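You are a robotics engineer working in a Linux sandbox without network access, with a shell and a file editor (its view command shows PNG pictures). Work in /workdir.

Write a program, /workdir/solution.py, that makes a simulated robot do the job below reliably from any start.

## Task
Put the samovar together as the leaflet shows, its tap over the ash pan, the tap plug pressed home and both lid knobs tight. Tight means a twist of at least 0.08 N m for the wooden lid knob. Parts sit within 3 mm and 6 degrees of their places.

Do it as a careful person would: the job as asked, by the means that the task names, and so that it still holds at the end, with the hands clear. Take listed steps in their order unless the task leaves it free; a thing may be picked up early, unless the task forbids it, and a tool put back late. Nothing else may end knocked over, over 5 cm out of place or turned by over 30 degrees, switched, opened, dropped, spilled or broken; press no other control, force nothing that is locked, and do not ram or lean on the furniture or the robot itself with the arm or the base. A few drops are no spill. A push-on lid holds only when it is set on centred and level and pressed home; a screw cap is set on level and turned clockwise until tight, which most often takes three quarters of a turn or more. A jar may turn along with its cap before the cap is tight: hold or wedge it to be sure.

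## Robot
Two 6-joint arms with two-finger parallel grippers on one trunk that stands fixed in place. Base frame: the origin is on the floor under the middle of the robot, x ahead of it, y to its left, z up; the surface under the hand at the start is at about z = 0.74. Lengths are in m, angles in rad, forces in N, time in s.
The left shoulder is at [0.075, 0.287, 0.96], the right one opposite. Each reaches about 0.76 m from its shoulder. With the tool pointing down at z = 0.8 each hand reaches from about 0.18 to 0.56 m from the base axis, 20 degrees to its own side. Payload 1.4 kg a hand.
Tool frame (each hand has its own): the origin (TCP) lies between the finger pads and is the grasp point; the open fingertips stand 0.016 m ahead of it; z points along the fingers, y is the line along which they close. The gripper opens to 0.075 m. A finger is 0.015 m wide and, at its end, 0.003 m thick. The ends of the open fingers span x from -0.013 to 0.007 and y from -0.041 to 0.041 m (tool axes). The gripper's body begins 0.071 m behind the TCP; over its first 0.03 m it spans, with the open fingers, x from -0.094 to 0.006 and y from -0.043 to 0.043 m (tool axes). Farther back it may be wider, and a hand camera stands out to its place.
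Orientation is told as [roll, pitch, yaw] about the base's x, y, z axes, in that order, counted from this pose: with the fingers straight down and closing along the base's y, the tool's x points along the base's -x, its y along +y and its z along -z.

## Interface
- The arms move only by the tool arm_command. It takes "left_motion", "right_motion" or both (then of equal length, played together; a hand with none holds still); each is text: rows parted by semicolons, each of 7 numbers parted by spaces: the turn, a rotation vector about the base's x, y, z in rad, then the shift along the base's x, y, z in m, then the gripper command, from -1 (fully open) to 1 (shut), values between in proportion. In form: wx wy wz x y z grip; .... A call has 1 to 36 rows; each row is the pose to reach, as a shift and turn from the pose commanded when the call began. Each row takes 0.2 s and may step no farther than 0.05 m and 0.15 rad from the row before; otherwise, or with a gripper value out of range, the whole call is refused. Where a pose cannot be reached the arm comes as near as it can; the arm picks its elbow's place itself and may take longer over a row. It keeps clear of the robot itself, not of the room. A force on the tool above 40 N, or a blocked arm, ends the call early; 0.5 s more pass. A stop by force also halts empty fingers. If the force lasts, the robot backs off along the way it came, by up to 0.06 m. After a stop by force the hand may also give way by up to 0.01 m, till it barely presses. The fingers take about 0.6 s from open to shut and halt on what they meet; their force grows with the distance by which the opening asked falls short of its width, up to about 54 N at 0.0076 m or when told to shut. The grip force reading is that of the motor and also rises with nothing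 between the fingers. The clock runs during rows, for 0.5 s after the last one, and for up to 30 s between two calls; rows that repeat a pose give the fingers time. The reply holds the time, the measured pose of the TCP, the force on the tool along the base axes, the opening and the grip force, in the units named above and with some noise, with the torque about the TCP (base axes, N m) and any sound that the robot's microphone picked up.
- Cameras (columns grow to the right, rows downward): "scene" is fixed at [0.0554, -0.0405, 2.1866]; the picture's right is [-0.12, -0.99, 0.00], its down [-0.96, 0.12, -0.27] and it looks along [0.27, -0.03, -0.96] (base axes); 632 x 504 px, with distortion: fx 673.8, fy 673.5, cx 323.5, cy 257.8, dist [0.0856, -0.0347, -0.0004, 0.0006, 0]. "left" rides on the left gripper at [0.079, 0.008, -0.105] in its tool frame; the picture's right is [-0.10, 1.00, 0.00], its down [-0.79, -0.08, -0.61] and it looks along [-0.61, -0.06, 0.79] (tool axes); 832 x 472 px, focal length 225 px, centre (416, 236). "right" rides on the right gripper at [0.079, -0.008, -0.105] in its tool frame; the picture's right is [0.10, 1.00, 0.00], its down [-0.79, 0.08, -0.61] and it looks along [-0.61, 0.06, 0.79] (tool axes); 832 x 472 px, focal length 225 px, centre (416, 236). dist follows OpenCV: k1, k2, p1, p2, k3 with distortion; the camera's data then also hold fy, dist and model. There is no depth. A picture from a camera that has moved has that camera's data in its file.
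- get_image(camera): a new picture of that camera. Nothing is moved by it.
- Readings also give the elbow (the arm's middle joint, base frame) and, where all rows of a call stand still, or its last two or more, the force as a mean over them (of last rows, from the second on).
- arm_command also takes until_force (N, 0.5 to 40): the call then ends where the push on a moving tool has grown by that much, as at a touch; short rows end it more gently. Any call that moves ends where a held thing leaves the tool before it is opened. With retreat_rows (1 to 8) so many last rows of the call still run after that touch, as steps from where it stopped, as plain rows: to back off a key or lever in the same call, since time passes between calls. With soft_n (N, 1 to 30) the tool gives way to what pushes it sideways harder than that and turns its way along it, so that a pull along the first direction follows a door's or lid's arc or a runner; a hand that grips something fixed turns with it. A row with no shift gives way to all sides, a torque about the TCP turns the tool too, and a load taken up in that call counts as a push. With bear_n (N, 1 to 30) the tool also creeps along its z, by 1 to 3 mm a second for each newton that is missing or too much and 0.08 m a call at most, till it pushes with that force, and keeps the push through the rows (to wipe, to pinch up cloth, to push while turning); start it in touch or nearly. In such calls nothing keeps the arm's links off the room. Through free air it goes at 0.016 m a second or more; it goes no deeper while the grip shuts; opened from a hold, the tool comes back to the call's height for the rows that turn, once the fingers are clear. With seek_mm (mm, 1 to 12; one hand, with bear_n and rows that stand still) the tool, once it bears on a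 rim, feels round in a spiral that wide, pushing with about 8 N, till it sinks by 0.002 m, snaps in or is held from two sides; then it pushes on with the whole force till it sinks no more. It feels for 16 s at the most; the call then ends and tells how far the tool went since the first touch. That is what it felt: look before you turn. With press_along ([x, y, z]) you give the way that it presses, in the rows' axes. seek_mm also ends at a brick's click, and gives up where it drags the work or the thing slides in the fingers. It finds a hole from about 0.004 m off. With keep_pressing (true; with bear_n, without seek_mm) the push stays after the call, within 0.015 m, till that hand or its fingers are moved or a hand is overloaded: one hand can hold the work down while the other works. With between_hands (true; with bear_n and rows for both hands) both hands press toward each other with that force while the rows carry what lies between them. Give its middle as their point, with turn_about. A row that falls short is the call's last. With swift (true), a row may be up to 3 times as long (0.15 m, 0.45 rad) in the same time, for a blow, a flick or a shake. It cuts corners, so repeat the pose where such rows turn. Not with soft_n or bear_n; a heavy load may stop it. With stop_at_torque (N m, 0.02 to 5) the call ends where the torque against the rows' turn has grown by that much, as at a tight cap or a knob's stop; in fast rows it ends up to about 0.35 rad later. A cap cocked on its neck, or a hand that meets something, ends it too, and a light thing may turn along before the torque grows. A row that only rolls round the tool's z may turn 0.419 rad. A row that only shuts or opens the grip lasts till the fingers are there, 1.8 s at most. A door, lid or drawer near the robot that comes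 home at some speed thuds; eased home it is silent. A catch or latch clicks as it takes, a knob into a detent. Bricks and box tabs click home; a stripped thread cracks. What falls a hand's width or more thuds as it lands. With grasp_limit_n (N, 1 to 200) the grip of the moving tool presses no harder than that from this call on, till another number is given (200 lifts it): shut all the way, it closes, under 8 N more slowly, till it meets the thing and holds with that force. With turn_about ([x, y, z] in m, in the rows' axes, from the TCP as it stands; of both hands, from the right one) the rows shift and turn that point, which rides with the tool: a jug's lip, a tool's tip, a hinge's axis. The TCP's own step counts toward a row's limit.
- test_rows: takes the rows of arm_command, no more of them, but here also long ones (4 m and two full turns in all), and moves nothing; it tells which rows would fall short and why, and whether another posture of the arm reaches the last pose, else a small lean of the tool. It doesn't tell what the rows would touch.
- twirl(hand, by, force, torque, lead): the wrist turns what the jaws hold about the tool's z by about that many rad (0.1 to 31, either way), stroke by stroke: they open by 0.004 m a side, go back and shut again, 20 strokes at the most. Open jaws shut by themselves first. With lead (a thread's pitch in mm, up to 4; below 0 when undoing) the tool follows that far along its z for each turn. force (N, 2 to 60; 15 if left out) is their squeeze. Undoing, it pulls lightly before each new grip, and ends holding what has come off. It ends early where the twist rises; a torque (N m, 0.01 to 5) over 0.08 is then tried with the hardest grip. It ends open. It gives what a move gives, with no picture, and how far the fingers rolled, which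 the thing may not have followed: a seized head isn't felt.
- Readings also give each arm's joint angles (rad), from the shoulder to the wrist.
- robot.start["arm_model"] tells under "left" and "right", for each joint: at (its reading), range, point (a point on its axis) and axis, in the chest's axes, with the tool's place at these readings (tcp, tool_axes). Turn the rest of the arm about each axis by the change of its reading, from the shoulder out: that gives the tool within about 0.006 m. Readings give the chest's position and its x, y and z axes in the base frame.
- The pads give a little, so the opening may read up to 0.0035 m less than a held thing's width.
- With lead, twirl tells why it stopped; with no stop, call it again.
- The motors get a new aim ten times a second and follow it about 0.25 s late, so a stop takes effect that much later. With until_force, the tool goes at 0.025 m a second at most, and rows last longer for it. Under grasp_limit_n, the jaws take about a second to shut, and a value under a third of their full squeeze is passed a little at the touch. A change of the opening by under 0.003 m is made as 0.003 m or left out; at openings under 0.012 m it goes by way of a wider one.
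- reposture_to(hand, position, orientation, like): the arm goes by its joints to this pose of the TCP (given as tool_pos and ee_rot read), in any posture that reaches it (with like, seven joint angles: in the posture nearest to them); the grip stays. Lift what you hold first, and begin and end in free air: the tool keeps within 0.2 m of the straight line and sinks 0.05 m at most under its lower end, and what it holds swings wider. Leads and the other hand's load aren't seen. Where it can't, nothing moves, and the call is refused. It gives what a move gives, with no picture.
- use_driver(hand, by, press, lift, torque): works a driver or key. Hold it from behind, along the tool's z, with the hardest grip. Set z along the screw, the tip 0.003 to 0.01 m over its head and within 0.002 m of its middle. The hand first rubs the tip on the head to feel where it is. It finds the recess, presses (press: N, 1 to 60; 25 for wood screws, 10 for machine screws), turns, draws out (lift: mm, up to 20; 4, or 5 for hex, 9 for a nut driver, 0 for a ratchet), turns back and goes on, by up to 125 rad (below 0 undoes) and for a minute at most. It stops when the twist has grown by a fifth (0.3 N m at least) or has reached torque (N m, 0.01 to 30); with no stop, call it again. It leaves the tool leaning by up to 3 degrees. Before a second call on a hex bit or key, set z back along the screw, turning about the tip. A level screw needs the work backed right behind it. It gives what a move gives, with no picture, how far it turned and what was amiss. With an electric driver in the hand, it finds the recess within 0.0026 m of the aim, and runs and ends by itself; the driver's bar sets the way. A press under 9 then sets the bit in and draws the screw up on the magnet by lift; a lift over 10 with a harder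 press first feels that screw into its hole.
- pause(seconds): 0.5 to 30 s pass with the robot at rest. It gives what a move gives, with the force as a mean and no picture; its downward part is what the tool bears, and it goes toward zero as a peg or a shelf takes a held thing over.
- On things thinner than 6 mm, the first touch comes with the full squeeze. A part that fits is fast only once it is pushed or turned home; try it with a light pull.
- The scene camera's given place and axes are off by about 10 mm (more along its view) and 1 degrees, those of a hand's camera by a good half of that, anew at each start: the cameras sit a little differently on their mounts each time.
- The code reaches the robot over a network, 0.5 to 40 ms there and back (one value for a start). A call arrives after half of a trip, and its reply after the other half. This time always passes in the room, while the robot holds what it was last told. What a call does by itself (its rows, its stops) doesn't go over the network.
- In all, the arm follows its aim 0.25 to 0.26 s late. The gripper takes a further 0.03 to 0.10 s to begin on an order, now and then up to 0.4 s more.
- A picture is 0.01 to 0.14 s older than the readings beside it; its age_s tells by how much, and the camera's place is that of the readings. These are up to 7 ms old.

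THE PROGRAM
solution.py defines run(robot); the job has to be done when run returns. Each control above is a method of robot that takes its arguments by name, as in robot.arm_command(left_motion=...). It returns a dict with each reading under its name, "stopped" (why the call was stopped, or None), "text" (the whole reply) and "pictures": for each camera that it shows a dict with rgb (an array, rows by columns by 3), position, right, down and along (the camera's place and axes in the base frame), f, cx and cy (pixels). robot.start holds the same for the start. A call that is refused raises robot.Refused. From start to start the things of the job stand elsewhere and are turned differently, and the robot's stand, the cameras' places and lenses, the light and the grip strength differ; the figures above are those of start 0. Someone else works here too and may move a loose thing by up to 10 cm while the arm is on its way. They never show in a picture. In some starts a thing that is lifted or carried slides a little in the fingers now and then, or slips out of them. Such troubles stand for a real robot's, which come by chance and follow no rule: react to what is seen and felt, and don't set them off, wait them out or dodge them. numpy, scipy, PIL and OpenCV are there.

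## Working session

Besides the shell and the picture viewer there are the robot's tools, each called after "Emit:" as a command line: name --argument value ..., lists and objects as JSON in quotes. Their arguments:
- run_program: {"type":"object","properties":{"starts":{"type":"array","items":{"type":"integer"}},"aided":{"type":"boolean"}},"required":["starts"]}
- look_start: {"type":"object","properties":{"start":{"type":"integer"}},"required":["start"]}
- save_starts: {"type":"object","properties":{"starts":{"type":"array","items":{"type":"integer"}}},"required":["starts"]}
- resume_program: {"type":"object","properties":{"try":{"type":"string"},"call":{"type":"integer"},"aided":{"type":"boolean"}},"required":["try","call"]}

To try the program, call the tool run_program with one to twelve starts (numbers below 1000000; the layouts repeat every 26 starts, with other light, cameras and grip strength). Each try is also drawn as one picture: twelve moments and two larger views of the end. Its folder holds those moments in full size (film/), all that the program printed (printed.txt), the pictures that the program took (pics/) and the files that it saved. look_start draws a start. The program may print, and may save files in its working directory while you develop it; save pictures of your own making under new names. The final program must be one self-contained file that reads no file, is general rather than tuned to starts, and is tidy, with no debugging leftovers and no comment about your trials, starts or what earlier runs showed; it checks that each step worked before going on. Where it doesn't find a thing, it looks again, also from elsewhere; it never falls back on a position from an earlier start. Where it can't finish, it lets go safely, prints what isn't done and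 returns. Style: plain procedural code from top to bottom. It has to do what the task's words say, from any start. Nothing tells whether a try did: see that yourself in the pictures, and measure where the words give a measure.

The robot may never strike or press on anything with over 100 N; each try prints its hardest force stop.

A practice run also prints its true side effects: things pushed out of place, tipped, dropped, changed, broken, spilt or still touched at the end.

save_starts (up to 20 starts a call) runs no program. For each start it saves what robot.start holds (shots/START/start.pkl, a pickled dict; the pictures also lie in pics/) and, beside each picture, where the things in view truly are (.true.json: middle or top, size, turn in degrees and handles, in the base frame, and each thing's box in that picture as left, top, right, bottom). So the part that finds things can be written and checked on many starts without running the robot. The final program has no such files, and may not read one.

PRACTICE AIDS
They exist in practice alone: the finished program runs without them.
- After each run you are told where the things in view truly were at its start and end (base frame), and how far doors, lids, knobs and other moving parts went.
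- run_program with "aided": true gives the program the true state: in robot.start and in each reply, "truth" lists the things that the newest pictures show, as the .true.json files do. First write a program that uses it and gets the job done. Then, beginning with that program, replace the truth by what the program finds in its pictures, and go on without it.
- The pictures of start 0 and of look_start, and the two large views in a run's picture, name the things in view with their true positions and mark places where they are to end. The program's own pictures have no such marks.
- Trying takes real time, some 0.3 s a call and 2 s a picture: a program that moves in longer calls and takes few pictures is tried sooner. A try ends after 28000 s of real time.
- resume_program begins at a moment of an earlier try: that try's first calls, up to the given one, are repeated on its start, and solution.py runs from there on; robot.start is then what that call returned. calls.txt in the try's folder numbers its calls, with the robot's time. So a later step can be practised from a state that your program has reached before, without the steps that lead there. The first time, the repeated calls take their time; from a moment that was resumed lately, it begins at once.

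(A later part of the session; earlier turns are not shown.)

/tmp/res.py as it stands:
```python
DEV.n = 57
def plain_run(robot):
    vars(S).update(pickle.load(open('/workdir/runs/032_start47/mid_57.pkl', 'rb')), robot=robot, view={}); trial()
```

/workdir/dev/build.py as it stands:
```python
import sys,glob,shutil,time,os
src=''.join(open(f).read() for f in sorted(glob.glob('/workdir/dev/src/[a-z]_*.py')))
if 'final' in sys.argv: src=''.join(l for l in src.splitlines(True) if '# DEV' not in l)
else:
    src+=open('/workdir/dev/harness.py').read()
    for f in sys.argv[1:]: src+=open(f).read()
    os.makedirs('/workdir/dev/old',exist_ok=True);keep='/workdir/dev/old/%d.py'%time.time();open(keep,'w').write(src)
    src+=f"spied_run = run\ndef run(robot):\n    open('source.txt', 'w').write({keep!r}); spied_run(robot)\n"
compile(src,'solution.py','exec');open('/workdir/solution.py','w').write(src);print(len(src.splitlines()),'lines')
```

```bash
cd /workdir/dev; cat src/a_base.py src/c_filter.py src/d_vision.py
```

```text
"""Puts the samovar together, guided by the two hand cameras.

Outline models of the parts are fitted to the pictures. A Kalman filter turns these
fits into the places of the parts and the errors of the arms' readings. Moves are
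planned in joint space and lead each joint by its friction.
"""
import re
from itertools import product
from types import SimpleNamespace

import cv2
import numpy as np
from numpy.linalg import inv, norm
from scipy.spatial import ConvexHull
from scipy.spatial.transform import Rotation

TABLE = 0.74
TIPPED = 0.5
SIDE = {"left": 1, "right": -1}
OTHER = {"left": "right", "right": "left"}
S = SimpleNamespace()  # all that is known of the robot and the parts; filled by begin()


class Trouble(Exception):
    """A step did not work out."""


# ---------------------------------------------------------------- poses

def unit(v):
    return v / np.maximum(norm(v, axis=-1, keepdims=True), 1e-12)


def wrap(angle, period=2 * np.pi):
    return (angle + period / 2) % period - period / 2


def rot(v):
    v = np.array(v, float)
    return Rotation.from_rotvec(v.reshape(-1, 3)).as_matrix().reshape(*v.shape, 3)


def rvec(R):
    return Rotation.from_matrix(R[..., :3, :3]).as_rotvec()


def pose(R, p=(0, 0, 0)):
    T = np.zeros(np.broadcast_shapes(np.shape(R)[:-2], np.shape(p)[:-1]) + (4, 4))
    T[..., :3, :3], T[..., :3, 3], T[..., 3, 3] = R, p, 1
    return T


def shift(x=0.0, y=0.0, z=0.0):
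    return pose(np.eye(3), np.stack(np.broadcast_arrays(x, y, z), -1))


def spin(angle, axis=(0, 0, 1)):
    return pose(rot(np.multiply.outer(angle, axis)))


def twist(x):
    return pose(rot(x[3:]), x[:3])


def yaw_of(T):
    return np.arctan2(T[..., 1, 0] - T[..., 0, 1], T[..., 0, 0] + T[..., 1, 1])


def tilt_of(T):
    return np.arccos(np.clip(T[..., 2, 2], -1, 1))


def squared(T):
    """A pose without its tilt, unless that is so large that the thing has tipped over."""
    return T if tilt_of(T) > TIPPED else shift(*T[:3, 3]) @ spin(yaw_of(T))


def apply(T, points):
    return points @ np.swapaxes(T[..., :3, :3], -1, -2) + T[..., None, :3, 3]


def adjoint(T):
    """Takes a small shift and turn from the axes of T to those that T is given in."""
    R = T[:3, :3]
    return np.block([[R, np.cross(T[:3, 3], R.T).T], [np.zeros((3, 3)), R]])


# ---------------------------------------------------------------- the arms' build

PIVOTS = np.array([[.06, 0, .96], [.08, 0, .96], [.08, 0, 1.224], [.325, 0, 1.284], [.399, 0, 1.284], [.399, 0, 1.284]])
AXES = np.array([[0, 0, 1.], [0, 1, 0], [0, 1, 0], [0, 1, 0], [0, 0, -1], [1, 0, 0]])
FLANGE = pose([[0, 0, 1], [0, 1, 0], [-1, 0, 0]], [.5653, 0, 1.24])
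LOWEST = np.array([-2.58, -1.536, -1.25, -1.536, -1.536, -2.059])
HIGHEST = np.array([2.58, 2.059, 1.483, 1.536, 1.536, 2.059])
DOWN = np.diag([-1., 1, -1, 1])
PADS = shift(0.001, 0, 0.010)


def links(hand, q):
    """How each of the six links is displaced from the posture in which all angles are zero."""
    R = rot(q[..., None] * AXES)
    turns = pose(R, PIVOTS - (R @ PIVOTS[:, :, None])[..., 0])
    chain = [shift(y=0.3 * SIDE[hand])]
    for j in range(6):
        chain.append(chain[-1] @ turns[..., j, :, :])
    return chain[1:]


def forward(hand, q):
    return links(hand, q)[5] @ FLANGE


def jacobian(hand, q, point):
    """Shift of a point that rides with the tool, and turn of the tool, for a turn of each joint."""
    chain = np.array(links(hand, q))
    axes = (chain[:, :3, :3] @ AXES[:, :, None])[..., 0]
    return np.c_[np.cross(axes, point - apply(chain, PIVOTS[:, None])[:, 0]), axes].T


def inverse(hand, T):
    """Joint angles for tool poses; the elbow comes out past its range where a pose is too far."""
    w = T[..., :3, 3] - .1663 * T[..., :3, 2] - .044 * T[..., :3, 0] - [.06, .3 * SIDE[hand], .96]
    q1 = np.arctan2(w[..., 1], w[..., 0])
    T = spin(-q1) @ T
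    pitch, q5 = np.arctan2(-T[..., 2, 2], T[..., 0, 2]), -np.arcsin(np.clip(T[..., 1, 2], -1, 1))
    out, up = np.hypot(w[..., 0], w[..., 1]) - .02 - .074 * np.cos(pitch), w[..., 2] + .074 * np.sin(pitch)
    a, b, d = .264, np.hypot(.245, .06), np.hypot(out, up)
    q2 = np.arctan2(out, up) - np.arccos(np.clip((a * a + d * d - b * b) / (2 * a * d), -1, 1))
    q3 = np.arcsin(np.clip((a * a + b * b - d * d) / (2 * a * b), -1, 1)) + np.arctan2(.06, .245)
    T = spin(q5) @ spin(-pitch, (0, 1, 0)) @ T
    return np.stack([q1, q2, q3, pitch - q2 - q3, q5, np.arctan2(T[..., 2, 1], T[..., 1, 1])], -1)


def leeway(q):
    return np.minimum(q - LOWEST, HIGHEST - q).min(-1)


def finger_section(side, opening, z):
    """The corners of a finger's cross section, z mm ahead of the TCP."""
    levels = [-70, -52, -13.4, 1.1, 15.5]
    back, thick = np.interp(z, levels, [-94, -52, -26, -17, -5]), np.interp(z, levels, [24.3, 23.3, 6.7, 4.2, 2.2])
    return np.array([(x, side * (500 * opening + y), z) for x in (7, back / 2, back) for y in (0, thick)]) / 1000


def hand_pieces(opening):
    """Convex pieces of the gripper in the tool's axes."""
    spans = [(15.5, 1.1), (1.1, -13.4), (-13.4, -52), (-52, -70)]
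    fingers = [np.vstack([finger_section(side, opening, z) for z in span]) for side in (-1, 1) for span in spans]
    body = [product((-94, 8), (-43, 43), (-64, -87)), product((-74, -14), (-30, 30), (-87, -200))]
    return fingers + [np.array(list(corners)) / 1000 for corners in body]


# ---------------------------------------------------------------- the estimate of arms and parts

# How far each arm may be from its readings: its base, joint zeros, play and sag, its camera's
# mount, and a drift that changes with the posture.
ARM_DOUBT = {"base": [.008, .008, .006, .012, .012, .015], "zero": [.01, .02, .015, .055, .035, .035],
             "play": [.0013] * 6, "sag": [0, .001, .001, .008, .008, 0],
             "drift": [.001, .001, .001, .0035, .0035, .0035], "mount": [.0004] * 3 + [.003] * 3}
KEYS = [*product(SIDE, ARM_DOUBT), *SHAPES]
SLOT = {key: slice(6 * i, 6 * i + 6) for i, key in enumerate(KEYS)}
PLAY = np.array([.003, .001, .0004, .0017, .0035, .004])
LINK_MASSES = [(1, 1.3, [.08, 0, 1.09]), (2, .9, [.2, 0, 1.28]), (3, .45, [.39, 0, 1.33]), (5, 1.1, [.47, 0, 1.284])]


def own_weight(hand, q):
    """The torques with which the joints hold up the arm."""
    chain = links(hand, q)
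    return sum(9.81 * mass * jacobian(hand, q, apply(chain[k], np.array([at]))[0])[2] * (np.arange(6) <= k)
               for k, mass, at in LINK_MASSES)


def joint_error(arm):
    zero, play, sag = (S.x[SLOT[arm.hand, kind]] for kind in ("zero", "play", "sag"))
    return zero + (play - PLAY) * arm.strain + sag * arm.torque


def tool_at(arm, q):
    """Where the tool truly is when the joints read q."""
    return twist(S.x[SLOT[arm.hand, "base"]]) @ forward(arm.hand, q + joint_error(arm)) @ twist(S.x[SLOT[arm.hand, "drift"]])


def joints_for(hand, T):
    """What the joints read when the tool truly is at T."""
    bare = inv(twist(S.x[SLOT[hand, "base"]])) @ T @ inv(twist(S.x[SLOT[hand, "drift"]]))
    return inverse(hand, bare) - joint_error(S.arm[hand])


def tool_frame(arm):
    """The tool's pose, and how it shifts and turns with the filter's state."""
    T, J = tool_at(arm, arm.q), np.zeros((6, len(S.x)))
    screws = jacobian(arm.hand, arm.q + joint_error(arm), np.zeros(3))
    for kind, block in zip(ARM_DOUBT, [np.eye(6), screws, screws * arm.strain, screws * arm.torque, adjoint(T)]):
        J[:, SLOT[arm.hand, kind]] = block
    return T, J


def camera_frame(arm):
    T, J = tool_frame(arm)
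    T = T @ S.mount[arm.hand] @ twist(S.x[SLOT[arm.hand, "mount"]])
    J[:, SLOT[arm.hand, "mount"]] = adjoint(T)
    return T, J


def frame(name):
    """The same for the table, a hand or a part. Each part rides on one of these, its parent."""
    if name == "table":
        return np.eye(4), np.zeros((6, len(S.x)))
    if name in SIDE:
        return tool_frame(S.arm[name])
    T, J = frame(S.parent[name])
    T = T @ S.offset[name]
    J[:, SLOT[name]] = adjoint(T)
    return T, J


def where(name):
    if name in SIDE:
        return tool_at(S.arm[name], S.arm[name].q)
    return np.eye(4) if name == "table" else where(S.parent[name]) @ S.offset[name]


def rides_on(name, carrier):
    return name == carrier or name in S.parent and rides_on(S.parent[name], carrier)


def covariance(key, spread):
    """From the spreads along and about three axes: a thing's own, but level ones for a part on the table."""
    lever = np.eye(6)
    if S.parent.get(key) == "table":
        lever = adjoint(pose(S.offset[key][:3, :3].T, SHAPES[key].middle[0]))
    lever[5] *= key not in SHAPES or SHAPES[key].period > 0
    return lever @ np.diag(np.square(spread)) @ lever.T


def doubt(key, spread):
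    S.P[SLOT[key], SLOT[key]] += covariance(key, spread)


def declare(name, parent, offset, spread):
    """Starts afresh with a part."""
    S.parent[name], S.offset[name] = parent, offset
    S.P[SLOT[name]] = S.P[:, SLOT[name]] = 0
    doubt(name, spread)


def hand_over(name, parent):
    """From now on the part rides on another parent."""
    (T, J), (parent_T, parent_J) = frame(name), frame(parent)
    F = np.eye(len(S.x))
    F[SLOT[name]] = adjoint(inv(T)) @ (J - parent_J)
    S.P = F @ S.P @ F.T
    S.parent[name], S.offset[name] = parent, inv(parent_T) @ T


def let_drift(hand, change):
    keep, slot = np.exp(-change), SLOT[hand, "drift"]
    S.x[slot] *= keep
    S.P[slot] *= keep
    S.P[:, slot] *= keep
    doubt((hand, "drift"), np.multiply(ARM_DOUBT["drift"], np.sqrt(1 - keep ** 2)))


def expect(view, name):
    """A part's pose in a camera's axes, the covariance of that in its own axes, and its link to the state."""
    (T, J), (C, camera_J) = frame(name), camera_frame(view.arm)
    link = adjoint(inv(T)) @ (J - camera_J)
    return inv(C) @ T, link @ S.P @ link.T + 1e-10 * np.eye(6), link


def absorb(link, spread, fitted):
    """Updates the filter with a fit, which moved a part from where it was expected."""
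    gain = S.P @ link.T @ inv(spread)
    S.x += gain @ fitted.move
    S.P -= gain @ (spread - fitted.spread) @ gain.T
    S.P = (S.P + S.P.T) / 2
    for name in S.parent:
        S.offset[name] = S.offset[name] @ twist(S.x[SLOT[name]])
    for name in SHAPES:
        S.x[SLOT[name]] = 0


def constrain(name, other, H, miss, noise):
    """Updates the filter with the knowledge that H times a part's move against another thing equals miss."""
    link = adjoint(inv(where(name))) @ (frame(name)[1] - frame(other)[1])
    spread = link @ S.P @ link.T + 1e-10 * np.eye(6)
    gain = spread @ H.T @ inv(H @ spread @ H.T + np.diag(noise) ** 2)
    absorb(link, spread, SimpleNamespace(move=gain @ miss, spread=spread - gain @ H @ spread))

# ---------------------------------------------------------------- fitting outlines to pictures

FOCAL, CENTRE = 224.9, np.array([415.5, 235.5])
OPPONENT = np.float32([[.333, .333, .333], [1.5, -1.5, 0], [.4, .4, -.8]]).T
FINGER_OUTLINES = {
    -1: [(-44, -23.5, -62.5), (7, -24, -62.3), (7.2, -23.8, -54.6), (7.3, -6.5, -13.5), (6.9, -1.9, 13.6), (5.4, 0, 15),
         (-4.8, 0, 15.1), (-17.6, 0, 1.1), (-49.3, 0, -45.9)],
    1: [(-39.5, 0, -36.5), (-17.6, 0, 1.1), (-4.7, 0, 15.3), (5.7, 0, 14.7), (6.7, 2.1, 13.9), (7.1, 6.8, -13.4),
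        (7.1, 21.3, -47.9), (6.1, 23.1, -51.8), (4.6, 24.3, -69.3), (-32, 24.5, -69.1)]}


def project(p):
    return p[..., :2] / np.maximum(p[..., 2:], 1e-3) * FOCAL + CENTRE


def rays(uv):
    return np.concatenate([(uv - CENTRE) / FOCAL, np.ones_like(uv[..., :1])], -1)


def sample(image, uv):
    if uv.size == 0:
        return np.zeros(uv.shape[:-1] + image.shape[2:], image.dtype)
    values = cv2.remap(image, np.float32(uv).reshape(len(uv), -1, 2), None, cv2.INTER_LINEAR, borderMode=cv2.BORDER_REPLICATE)
    return values.reshape(uv.shape[:-1] + image.shape[2:])


def in_sight(view, uv):
    return sample(view.clear, uv) == 255


def cast(bodies, points):
    """For rays from the camera through the points: the share of the way at which a body is met, and its tone."""
    shares, tones = [np.full(len(points), 1e9)], [np.zeros(len(points))]
    for form, T in bodies:
        eye, ways = inv(T)[:3, 3], points @ T[:3, :3]
        for planes in form.solids:
            slope = ways @ planes[:, :3].T + 1e-12
            t = -(planes[:, :3] @ eye + planes[:, 3]) / slope
            enter, leave = np.where(slope < 0, t, 0), np.where(slope > 0, t, np.inf).min(1)
            shares.append(np.where(enter.max(1) < leave, enter.max(1), np.inf))
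            tones.append(planes[enter.argmax(1), 4])
        if len(form.cones):
            e, up = eye - form.cones[:, :3], form.cones[:, 3:6]
            height, r, flare, tone = form.cones[:, 6:].T
            k, ez, dz = flare / height, (e * up).sum(1), ways @ up.T
            a = (ways * ways).sum(1)[:, None] - (1 + k * k) * dz * dz
            b = ways @ e.T - (ez + k * (r + k * ez)) * dz
            square = b * b - a * ((e * e).sum(1) - ez * ez - (r + k * ez) ** 2)
            t = (np.multiply.outer([-1, 1], np.sqrt(np.abs(square))) - b) / a
            z = ez + t * dz
            t = np.where((square > 0) & (t > 0) & (z >= 0) & (z <= height), t, np.inf).min(0)
            shares.append(t.min(1))
            tones.append(tone[t.argmin(1)])
    return np.min(shares, 0), np.array(tones, int)[np.argmin(shares, 0), np.arange(len(points))]


def neighbours(view, name, T):
    """The known parts that may show before or behind a part at T, all in the camera's axes."""
    from_world = inv(camera_frame(view.arm)[0])
    middle = apply(T, SHAPES[name].middle)[0]
    bodies = []
    for other in S.parent:
        form, U = SHAPES[other], from_world @ where(other)
        at = apply(U, form.middle)[0]
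        if other != name and norm(unit(at) - unit(middle)) < form.radius / norm(at) + SHAPES[name].radius / norm(middle):
            bodies.append((form, U))
    return bodies


def edge_pixels(edges, T):
    """Pixel, normal and length in the picture of each piece of edge."""
    uv = project(apply(T, edges[:, :3]))
    run = project(apply(T, edges[:, :3] + edges[:, 3:6])) - uv
    return uv, unit(run[:, ::-1] * [1, -1]), norm(run, axis=1)


def outline(view, form, T, others):
    """The edges of a shape at T that should show, the colour step across each, and its weight."""
    edges, bodies = form.edges, [(form, T), *others]
    sight = edges[:, :3] - inv(T)[:3, 3]
    a, b = (np.einsum("ij,ij->i", sight, edges[:, k:k + 3]) < 0 for k in (6, 9))
    edges = edges[np.where(edges[:, 12] > 0, a | b, a != b)]
    points = apply(T, edges[:, :3] + 0.0004 * unit(edges[:, 6:9] + edges[:, 9:12]))
    shown = in_sight(view, project(points))
    edges = edges[shown][cast(bodies, points[shown])[0] > 1]
    uv, normal, length = edge_pixels(edges, T)
    step = np.subtract(*np.split(TINT[cast(bodies, rays(np.r_[uv + .8 * normal, uv - .8 * normal]))[1]], 2))
    return edges, step, np.minimum(length, 2.5) * np.where(step.any(1), 1, 0.4)


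def pixel_motion(points, T):
    """How points of a body move in the picture for a small shift and turn in its own axes."""
    p = apply(T, points)
    slope = FOCAL / p[:, 2, None, None] * (T[:2, :3] - (p[:, :2] / p[:, 2:])[:, :, None] * T[2, :3])
    return np.concatenate([slope, np.cross(points[:, None], slope)], 2)


def edge_strength(difference, level, step):
    """Size of colour differences, and how far each is an edge with the step that is expected."""
    slope = difference / (level + 30) @ OPPONENT
    size = np.sqrt(np.einsum("...i,...i", slope, slope)) + 1e-6
    agrees = 1 / (1 + np.exp(-8 * (slope @ np.float32(step[:, :, None]))[..., 0] / size))
    return size, agrees * np.maximum(size - 0.02, 0) / (size + 0.08)


def edge_offsets(view, uv, normal, step, reach):
    """How far along its normal each edge is seen, and how surely."""
    s = np.arange(-np.ceil(2.5 * reach + 2.5), np.ceil(2.5 * reach + 3.5))
    at = uv[:, None] + s[:, None] * normal[:, None]
    colours = sample(view.fine, at)
    size, strength = edge_strength(colours[:, 2:] - colours[:, :-2], sample(view.soft, at[:, 1:-1]), step)
    a, b, c = size[:, :-2], size[:, 1:-1], size[:, 2:]
    offset = s[2:-2] + np.clip(0.5 * (c - a) / np.maximum(2 * b - a - c, 1e-9), -.5, .5)
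    weight = ((b > a) & (b >= c)) * strength[:, 1:-1] ** 2 * np.exp(-.5 * (offset / reach) ** 2)
    total = weight.sum(1)
    return (weight * offset).sum(1) / (total + 1e-12), total / (total + .15)


def best_move(view, edges, step, weight, T, moves, penalty):
    """Of many moves of an outline, the one that lays it best on the picture's edges."""
    some = np.searchsorted(np.cumsum(weight), (np.arange(90) + .5) / 90 * weight.sum())
    uv, normal, _ = edge_pixels(edges[some], T)
    at = uv[:, None] + np.swapaxes(pixel_motion(edges[some, :3], T) @ moves.T, 1, 2)
    ahead, behind = (sample(view.fine, at + d * normal[:, None]) for d in (1.6, -1.6))
    return moves[np.argmax(edge_strength((ahead - behind) / 2, (ahead + behind) / 2, step[some])[1].mean(0) - penalty)]


def fit(view, edges_at, T, spread):
    """Moves an outline, expected at T with this covariance, onto the picture. None if too little of it shows."""
    edges, step, weight = edges_at(T)
    if weight.sum() < 20:
        return None
    centre = np.average(edges[:, :3], 0, weight)
    motion = pixel_motion(centre[None], T)[0]
    variances, axes = np.linalg.eigh(motion @ spread @ motion.T)
    move = np.zeros(6)
    if variances[1] > 1:
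        counts = np.minimum(np.ceil(2 * np.sqrt(variances)), 18).astype(int)
        grid = np.array(list(product(*[np.linspace(-3.3, 3.3, 2 * n + 1) for n in counts])))
        grid = grid[norm(grid, axis=1) < 3.5]
        moves = grid / np.sqrt(variances) @ axes.T @ motion @ spread
        move = best_move(view, edges, step, weight, T, moves, 0.004 * (grid ** 2).sum(1))
    lever = adjoint(shift(*centre))
    floor = lever @ np.diag([0.0002 + 0.001 * norm(T[:3, 3])] * 3 + [0.004] * 3) ** 2 @ lever.T
    uv = project(apply(T, edges[:, :3]))
    depth_error = (centre - inv(T)[:3, 3]) * 0.25 / norm(uv.std(0))
    floor[:3, :3] += np.outer(depth_error, depth_error)
    for reaches in (2.2, 1.8, 1.4), (1.2, 1.0, 0.9, 0.9):
        edges, step, weight = edges_at(T @ twist(move))
        for reach in reaches:
            uv, normal, _ = edge_pixels(edges, T @ twist(move))
            offset, sure = edge_offsets(view, uv, normal, step, reach)
            J = np.einsum("ij,ijk->ik", normal, pixel_motion(edges[:, :3], T @ twist(move)))
            weighted = J.T * sure * weight / 2.5
            soften = inv(np.eye(6) + weighted @ J @ floor)
            after = inv(soften @ weighted @ J + inv(spread))
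            move = after @ soften @ weighted @ (offset + J @ move)
    return SimpleNamespace(move=move, spread=after, T=T @ twist(move), size=weight.sum(),
                           score=sure @ weight / (weight.sum() + 5), surprise=np.sqrt(move @ inv(spread) @ move))


def fit_part(view, name, T, spread):
    others = neighbours(view, name, T)
    return fit(view, lambda U: outline(view, SHAPES[name], U, others), T, spread)


def likeness(view, uv, tones):
    """How well the colours at these pixels go with these tones, from 0 to 1."""
    miss = (np.log(sample(view.fine, uv) * view.gain + 30) @ OPPONENT - TINT[tones]) / TINT_SPREAD[tones]
    return 1 / (1 + (np.einsum("...i,...i", miss, miss) / 7) ** 3)


def colour_match(view, name, T):
    """How well the colours go with a part at T, and the share of it that shows."""
    form = SHAPES[name]
    corners = np.clip(project(apply(T, form.points)), CENTRE - 700, CENTRE + 700)
    uv = corners.min(0) + np.ptp(corners, axis=0) * np.mgrid[-.1:1.1:24j, -.1:1.1:24j].reshape(2, -1).T
    depth, tones = cast([(form, T)], rays(uv))
    shown = (depth < cast(neighbours(view, name, T), rays(uv))[0]) & in_sight(view, uv)
    on_green = S.parent.get(name, "table") == "table" and tilt_of(camera_frame(view.arm)[0] @ T) < TIPPED
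    reflects = (tones == TONE["mirror"]) & (not on_green)
    return np.maximum(likeness(view, uv, tones), reflects) @ shown / max(shown.sum(), 1), shown.sum() / max((depth < 9).sum(), 1)


def clear_of_hands(hand, opening, others=()):
    """The pixels of a hand's camera that neither its own gripper nor other convex pieces cover."""
    clear = np.full((472, 832), 255, np.uint8)
    for piece in [*(apply(inv(S.mount[hand]), p) for p in hand_pieces(opening)), *others]:
        if (piece[:, 2] > 0.01).any():
            corners = project(np.c_[piece[:, :2], np.maximum(piece[:, 2], 0.01)])
            cv2.fillConvexPoly(clear, cv2.convexHull(np.int32(corners.round())), 0)
    return cv2.erode(clear, np.ones((7, 7)), borderValue=0)


def make_view(hand, rgb):
    """A picture together with the arm's readings and with the gains that make the table its usual green."""
    fine = cv2.GaussianBlur(np.float32(rgb), (0, 0), 0.7)
    view = SimpleNamespace(arm=S.arm[hand], fine=fine, soft=cv2.GaussianBlur(fine, (0, 0), 3))
    if hand not in S.mount:
        S.mount[hand] = find_mount(view)
    from_world = inv(camera_frame(view.arm)[0])
    other = [apply(from_world @ where(OTHER[hand]), p) for p in hand_pieces(S.arm[OTHER[hand]].opening)]
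    if inv(from_world)[0, 3] < 0.16:
        shelf = apply(from_world, np.mgrid[-.1:.14:13j, -.5:.5:51j, .7:.888:2j].reshape(3, -1).T)
        other.append(shelf[shelf[:, 2] > 0.01])
    view.clear = clear_of_hands(hand, view.arm.opening, other)
    uv = project(apply(from_world, np.mgrid[.28:.62:30j, -.45:.5:80j, TABLE:TABLE:1j].reshape(3, -1).T))
    colours = sample(fine, uv[in_sight(view, uv)])
    if hand in S.gain:
        colours = colours[np.abs(np.log(colours * S.gain[hand] + 30) @ OPPONENT - TINT[0])[:, 1:].max(1) < 0.12]
    if len(colours) > 50:
        S.gain[hand] = np.float32([115, 145, 120]) / np.median(colours, 0)
    view.gain = S.gain.get(hand, 1)
    return view


def find_mount(view):
    """The camera's pose on its hand, from the outline of the fingers."""
    side = SIDE[view.arm.hand]
    lines = [(np.array(line) / 1000 + [0, s * view.arm.opening / 2, 0])[::side] * [1, side, 1]
             for s, line in FINGER_OUTLINES.items()]
    edges = np.array([[*(a + s * (b - a)), *unit(b - a) / 1000]
                      for line in lines for a, b in zip(line, line[1:]) for s in stations(norm(b - a))])
    step, weight = np.tile([1, 0, 0], (len(edges), 1)), np.full(len(edges), 2)
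    T = inv(shift(.079, .0075 * side, -.1045) @ spin(np.pi / 2 + .0975 * side) @ spin(-.659, (1, 0, 0)))
    moves = np.pad(np.mgrid[-8:9, -6:7, -8:9].reshape(3, -1).T, ((0, 0), (0, 3)))
    for pitch in 0.002, 0.0007:
        T = T @ twist(best_move(view, edges, step, weight, T, moves * pitch, 0))
    for _ in range(3):
        T = fit(view, lambda _: (edges, step, weight), T, np.diag([.002] * 3 + [.008] * 3) ** 2).T
    return inv(T)


def track(view, names):
    """Fits known parts in a picture, the surest first, and updates the filter. Tells of each in sight if it is there."""
    eye = camera_frame(view.arm)[0][:3, 3]
    seen = {}
    for name in sorted(names, key=lambda n: norm(where(n)[:3, 3] - eye) / min(SHAPES[n].radius, 0.05)):
        T, spread, link = expect(view, name)
        least_share, least_score = (0.03, 0.28 if name == "plug" else 0.36) if name in [S.focus, *S.done] else (0.25, 0.46)
        if S.parent[name] in SIDE:
            least_score = 0.2
        share = colour_match(view, name, T)[1] if norm(T[:3, 3]) < 0.7 else 0
        fitted = share >= least_share and fit_part(view, name, T, spread)
        if not fitted:
            continue
        if S.parent[name] == "table" and share > (0.3 if name == S.focus else 0.5) and (fitted.surprise > 3 or fitted.score < 0.48):
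            nudge = standing(0.005, 0.06)
            wider = spread + covariance(name, nudge)
            second = fit_part(view, name, T, wider)
            if (second and second.score > max(0.48, fitted.score + (0.08 if fitted.surprise < 3 else -0.01))
                    and colour_match(view, name, second.T)[0] > 0.7):
                doubt(name, nudge)
                fitted, spread = second, wider
                note("nudged", name, second.move * 1000)  # DEV
        colour, share = colour_match(view, name, fitted.T)
        unsure = share < 0.5 and name not in [S.focus, *S.done]
        seen[name] = bool(fitted.score > least_score - 0.09 * (colour > 0.92) and colour > least_score + 0.05
                          and fitted.surprise < (2.5 if unsure else 4.5))
        note("track", name, seen[name], fitted.score, colour, share, fitted.size, fitted.surprise, fitted.move * 1000)  # DEV
        if seen[name]:
            absorb(link, spread, fitted)
            S.missed[name] = 0
        elif share > 0.4 and fitted.size > 60 and fitted.score * colour < 0.2:
            S.missed[name] += 1
    return seen
```

```bash
cd /workdir/dev; cat n.sh res.sh; ./n.sh 035_46 0 2000 'TROUBLE|CHECKPOINT|VERDICT|REPLY' | cut -c1-260
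```

```text
# n.sh RUN FROM TO [regex to keep]
awk -v a=$2 -v b=$3 '$1>=a && $1<=b' /workdir/runs/${1/_/_start}/notes.txt | grep -E "^[0-9]+ [0-9]+ (${4:-[^t]})" | cut -d' ' -f1,3- | sed 's/\.0 / /g;s/\.0]/]/g' | cut -c1-200
# res.sh RUN CALL [extra.py]
cat > /tmp/res.py <<X
DEV.n = $2
def begin(robot): vars(S).update(pickle.load(open('/workdir/runs/${1/_/_start}/state_$2.pkl', 'rb')), robot=robot, view={})
def survey(): pass
def compare(): pass
def choose_site(): return []
X
python build.py /tmp/res.py $3
26 CHECKPOINT pan
45 CHECKPOINT cap
46 REPLY test body
66 CHECKPOINT firebox
90 CHECKPOINT pan
133 CHECKPOINT grate
165 CHECKPOINT boiler
203 CHECKPOINT plug
250 REPLY arm_command None ["left joints allow a turn about the tool's z of: [2.269, -1.92]", 'heard: snap']
261 CHECKPOINT lid
296 CHECKPOINT knob 1
426 CHECKPOINT knob 2
530 REPLY arm_command stopped in row 5 (left hand): the held thing left the tool; the commanded pose is now the measured one ["left joints allow a turn about the tool's z of: [0.873, -3.316]", 'stoppe
530 TROUBLE the left arm stopped in row 5 (left hand): the held thing left the tool
556 REPLY arm_command stopped in row 4 (left hand): the held thing left the tool; the commanded pose is now the measured one ["left joints allow a turn about the tool's z of: [0.698, -3.665]", 'stoppe
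556 TROUBLE the left arm stopped in row 4 (left hand): the held thing left the tool
583 REPLY arm_command stopped in row 6 (left hand): the held thing left the tool; the commanded pose is now the measured one ["left joints allow a turn about the tool's z of: [0.873, -3.316]", 'stoppe
583 TROUBLE the left arm stopped in row 6 (left hand): the held thing left the tool
595 TROUBLE the knob 2 is not seen in its place
606 TROUBLE the knob 2 is not where it was
638 TROUBLE the knob 2 was not found
647 TROUBLE the knob 2 is not where it was
647 VERDICT pan [1 -0.2 -0.3] 0.00 0
647 VERDICT grate [-1 0 0] 0.00 0
647 VERDICT boiler [29.1 31.7 -6] -44.00 11
647 VERDICT plug [0.2 -0.1 31] 0.00 11
647 VERDICT lid [-1.5 11.5 -7] -58.00 11
647 VERDICT knob 1 [109.9 1.2 25] 0.00 11
```

```bash
cd /workdir/dev; ./n.sh 035_46 426 535 'TROUBLE|REPLY|grip|hold|entered|versus|range|stroke|regrip|pull|slide' | cut -c1-170 | tail -n 90
```

```text
426 versus pan true [0.6 -23 14] yaw -1 tilt 0 mine [0.1 -23.7 14.2] [0 0 0.4]
426 versus grate true [-1 0 44] yaw -64 tilt 0 mine [-1.2 0.1 44] [0 0 0]
426 versus boiler true [0.4 -3 44] yaw -2 tilt 0 mine [-0.2 -2.1 44.3] [0.2 0.1 -1.4]
426 versus plug true [0.2 -93 48] yaw -0 tilt 0 mine [0 -94 48] [-0 -0 -0.5]
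426 versus lid true [-1.5 1 129] yaw -179 tilt 0 mine [-0.9 -1.6 129] [0.1 0.1 -0.3]
426 versus knob 1 true [56 0 10] yaw -33 tilt 0 mine [-56.3 0.8 10.1] [0 0 0]
435 grip knob 2 22.40 23.80 50.60
438 slide knob 2 0.71 0.71 0.12 [0 0.1 -0.1] [-0.1 0 -0]
438 hold knob 2 22.40 [0 0.1 -0.3] [-0 0.1 0.3] tilt 0.25 z 34.96 mass 0.01
440 slide knob 2 0.65 0.66 0.12 [-0 -0.1 0] [-0.2 0 0]
440 hold knob 2 22.40 [-0 0.1 -0.3] [-0 0.1 0.3] tilt 0.41 z 209.87 mass 0.01
443 slide knob 2 1.33 1.33 0.12 [-0 -0.4 0.1] [-0.4 0 0]
443 hold knob 2 22.40 [-0 -0.1 -0.2] [-0 0.1 0.3] tilt 0.41 z 209.97 mass 0.01
446 slide knob 2 1.25 1.26 0.12 [-0 0.1 -0.3] [0.1 0.1 -0]
446 hold knob 2 22.40 [0 -0.1 -0.3] [0.1 0.1 0.3] tilt 0.41 z 196.40 mass 0.01
449 slide knob 2 1.26 1.25 0.12 [-0.1 0 0.3] [-0 0 -0]
449 hold knob 2 22.40 [-0 -0.1 -0.3] [0.2 0.1 0.4] tilt 1.57 z 194.96 mass 0.01
449 versus knob 2 true [-56 0 21] yaw 176 tilt 1 mine [55.7 0.5 22.1] [1.2 0.5 73.8]
450 entered [0.6 -0 3.9]
454 versus knob 2 true [-56 1 13] yaw 176 tilt 0 mine [55.9 -0 14] [0.4 0.2 73.9]
455 range [-86.5 16.6 154.1]
456 stroke 137.51 0.19 0.19 0.09
462 regrip [-0 -1 19.3]
462 versus lid true [0.1 1 129] yaw 179 tilt 0 mine [-0.4 0.3 128.9] [0.2 0.1 -0.3]
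463 grip knob 2 22.40 23.80 49.80
465 stroke 378.15 1.62 5.61 0.14
471 regrip [0 -1 18.3]
471 versus lid true [0 2 129] yaw 178 tilt 0 mine [-0.6 1.3 128.9] [0.2 0.1 -0.9]
472 grip knob 2 22.40 23.80 50.10
474 stroke 618.79 2.98 4.77 0.11
480 regrip [-0.4 -1.4 18.4]
480 versus lid true [0.9 1 129] yaw 168 tilt 0 mine [-0.1 1.6 128.9] [0.2 0.1 -10.2]
481 grip knob 2 22.40 23.80 49.70
483 stroke 859.44 4.66 5.13 0.13
489 regrip [0.2 -1 17.6]
489 versus lid true [0.9 1 129] yaw 167 tilt 0 mine [0.2 1.4 128.8] [0.2 0.1 -11.6]
490 grip knob 2 22.40 23.80 50.20
492 stroke 1100.08 3.77 3.29 0.13
498 regrip [-0.2 -1.1 18.2]
498 versus lid true [0.9 1 129] yaw 168 tilt 0 mine [0.3 1.1 128.8] [0.2 0.1 -10.7]
499 grip knob 2 22.40 23.80 49.80
501 stroke 1329.26 4.55 4.14 0.13
502 stroke 1338.43 3.96 9.32 0.11
508 regrip [0.1 -1.1 16.7]
508 versus lid true [0.9 1 129] yaw 168 tilt 0 mine [0.1 1.2 128.7] [0.2 0.1 -11]
509 grip knob 2 22.40 23.80 50.30
510 stroke 1347.60 0.38 -4.46 0.13
511 stroke 1356.76 0.46 -0.40 0.08
512 stroke 1365.93 0.29 -0.71 0.11
513 stroke 1375.10 0.25 -2.33 0.11
514 stroke 1384.27 0.95 -1.89 0.12
515 stroke 1393.43 0.96 -1.80 0.13
516 stroke 1402.60 1.39 -10.75 0.13
517 stroke 1411.77 1.86 -6.04 0.11
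518 stroke 1420.94 1.97 1.87 0.11
519 stroke 1430.10 2.33 3.82 0.16
520 stroke 1439.27 2.85 11.19 0.22
521 stroke 1448.44 3.98 7.63 0.22
522 stroke 1457.60 4.41 20.52 0.36
523 stroke 1466.77 5.49 7.21 0.26
524 stroke 1475.94 7.09 25.07 0.39
525 stroke 1485.11 8.15 7.46 0.31
526 stroke 1494.27 7.45 17.76 0.33
527 stroke 1503.44 9.12 17.34 0.38
528 stroke 1512.61 8.50 14.60 0.25
529 stroke 1521.78 5.54 8.96 0.18
530 REPLY arm_command stopped in row 5 (left hand): the held thing left the tool; the commanded pose is now the measured one ["left joints allow a turn about the tool's z
530 TROUBLE the left arm stopped in row 5 (left hand): the held thing left the tool
```

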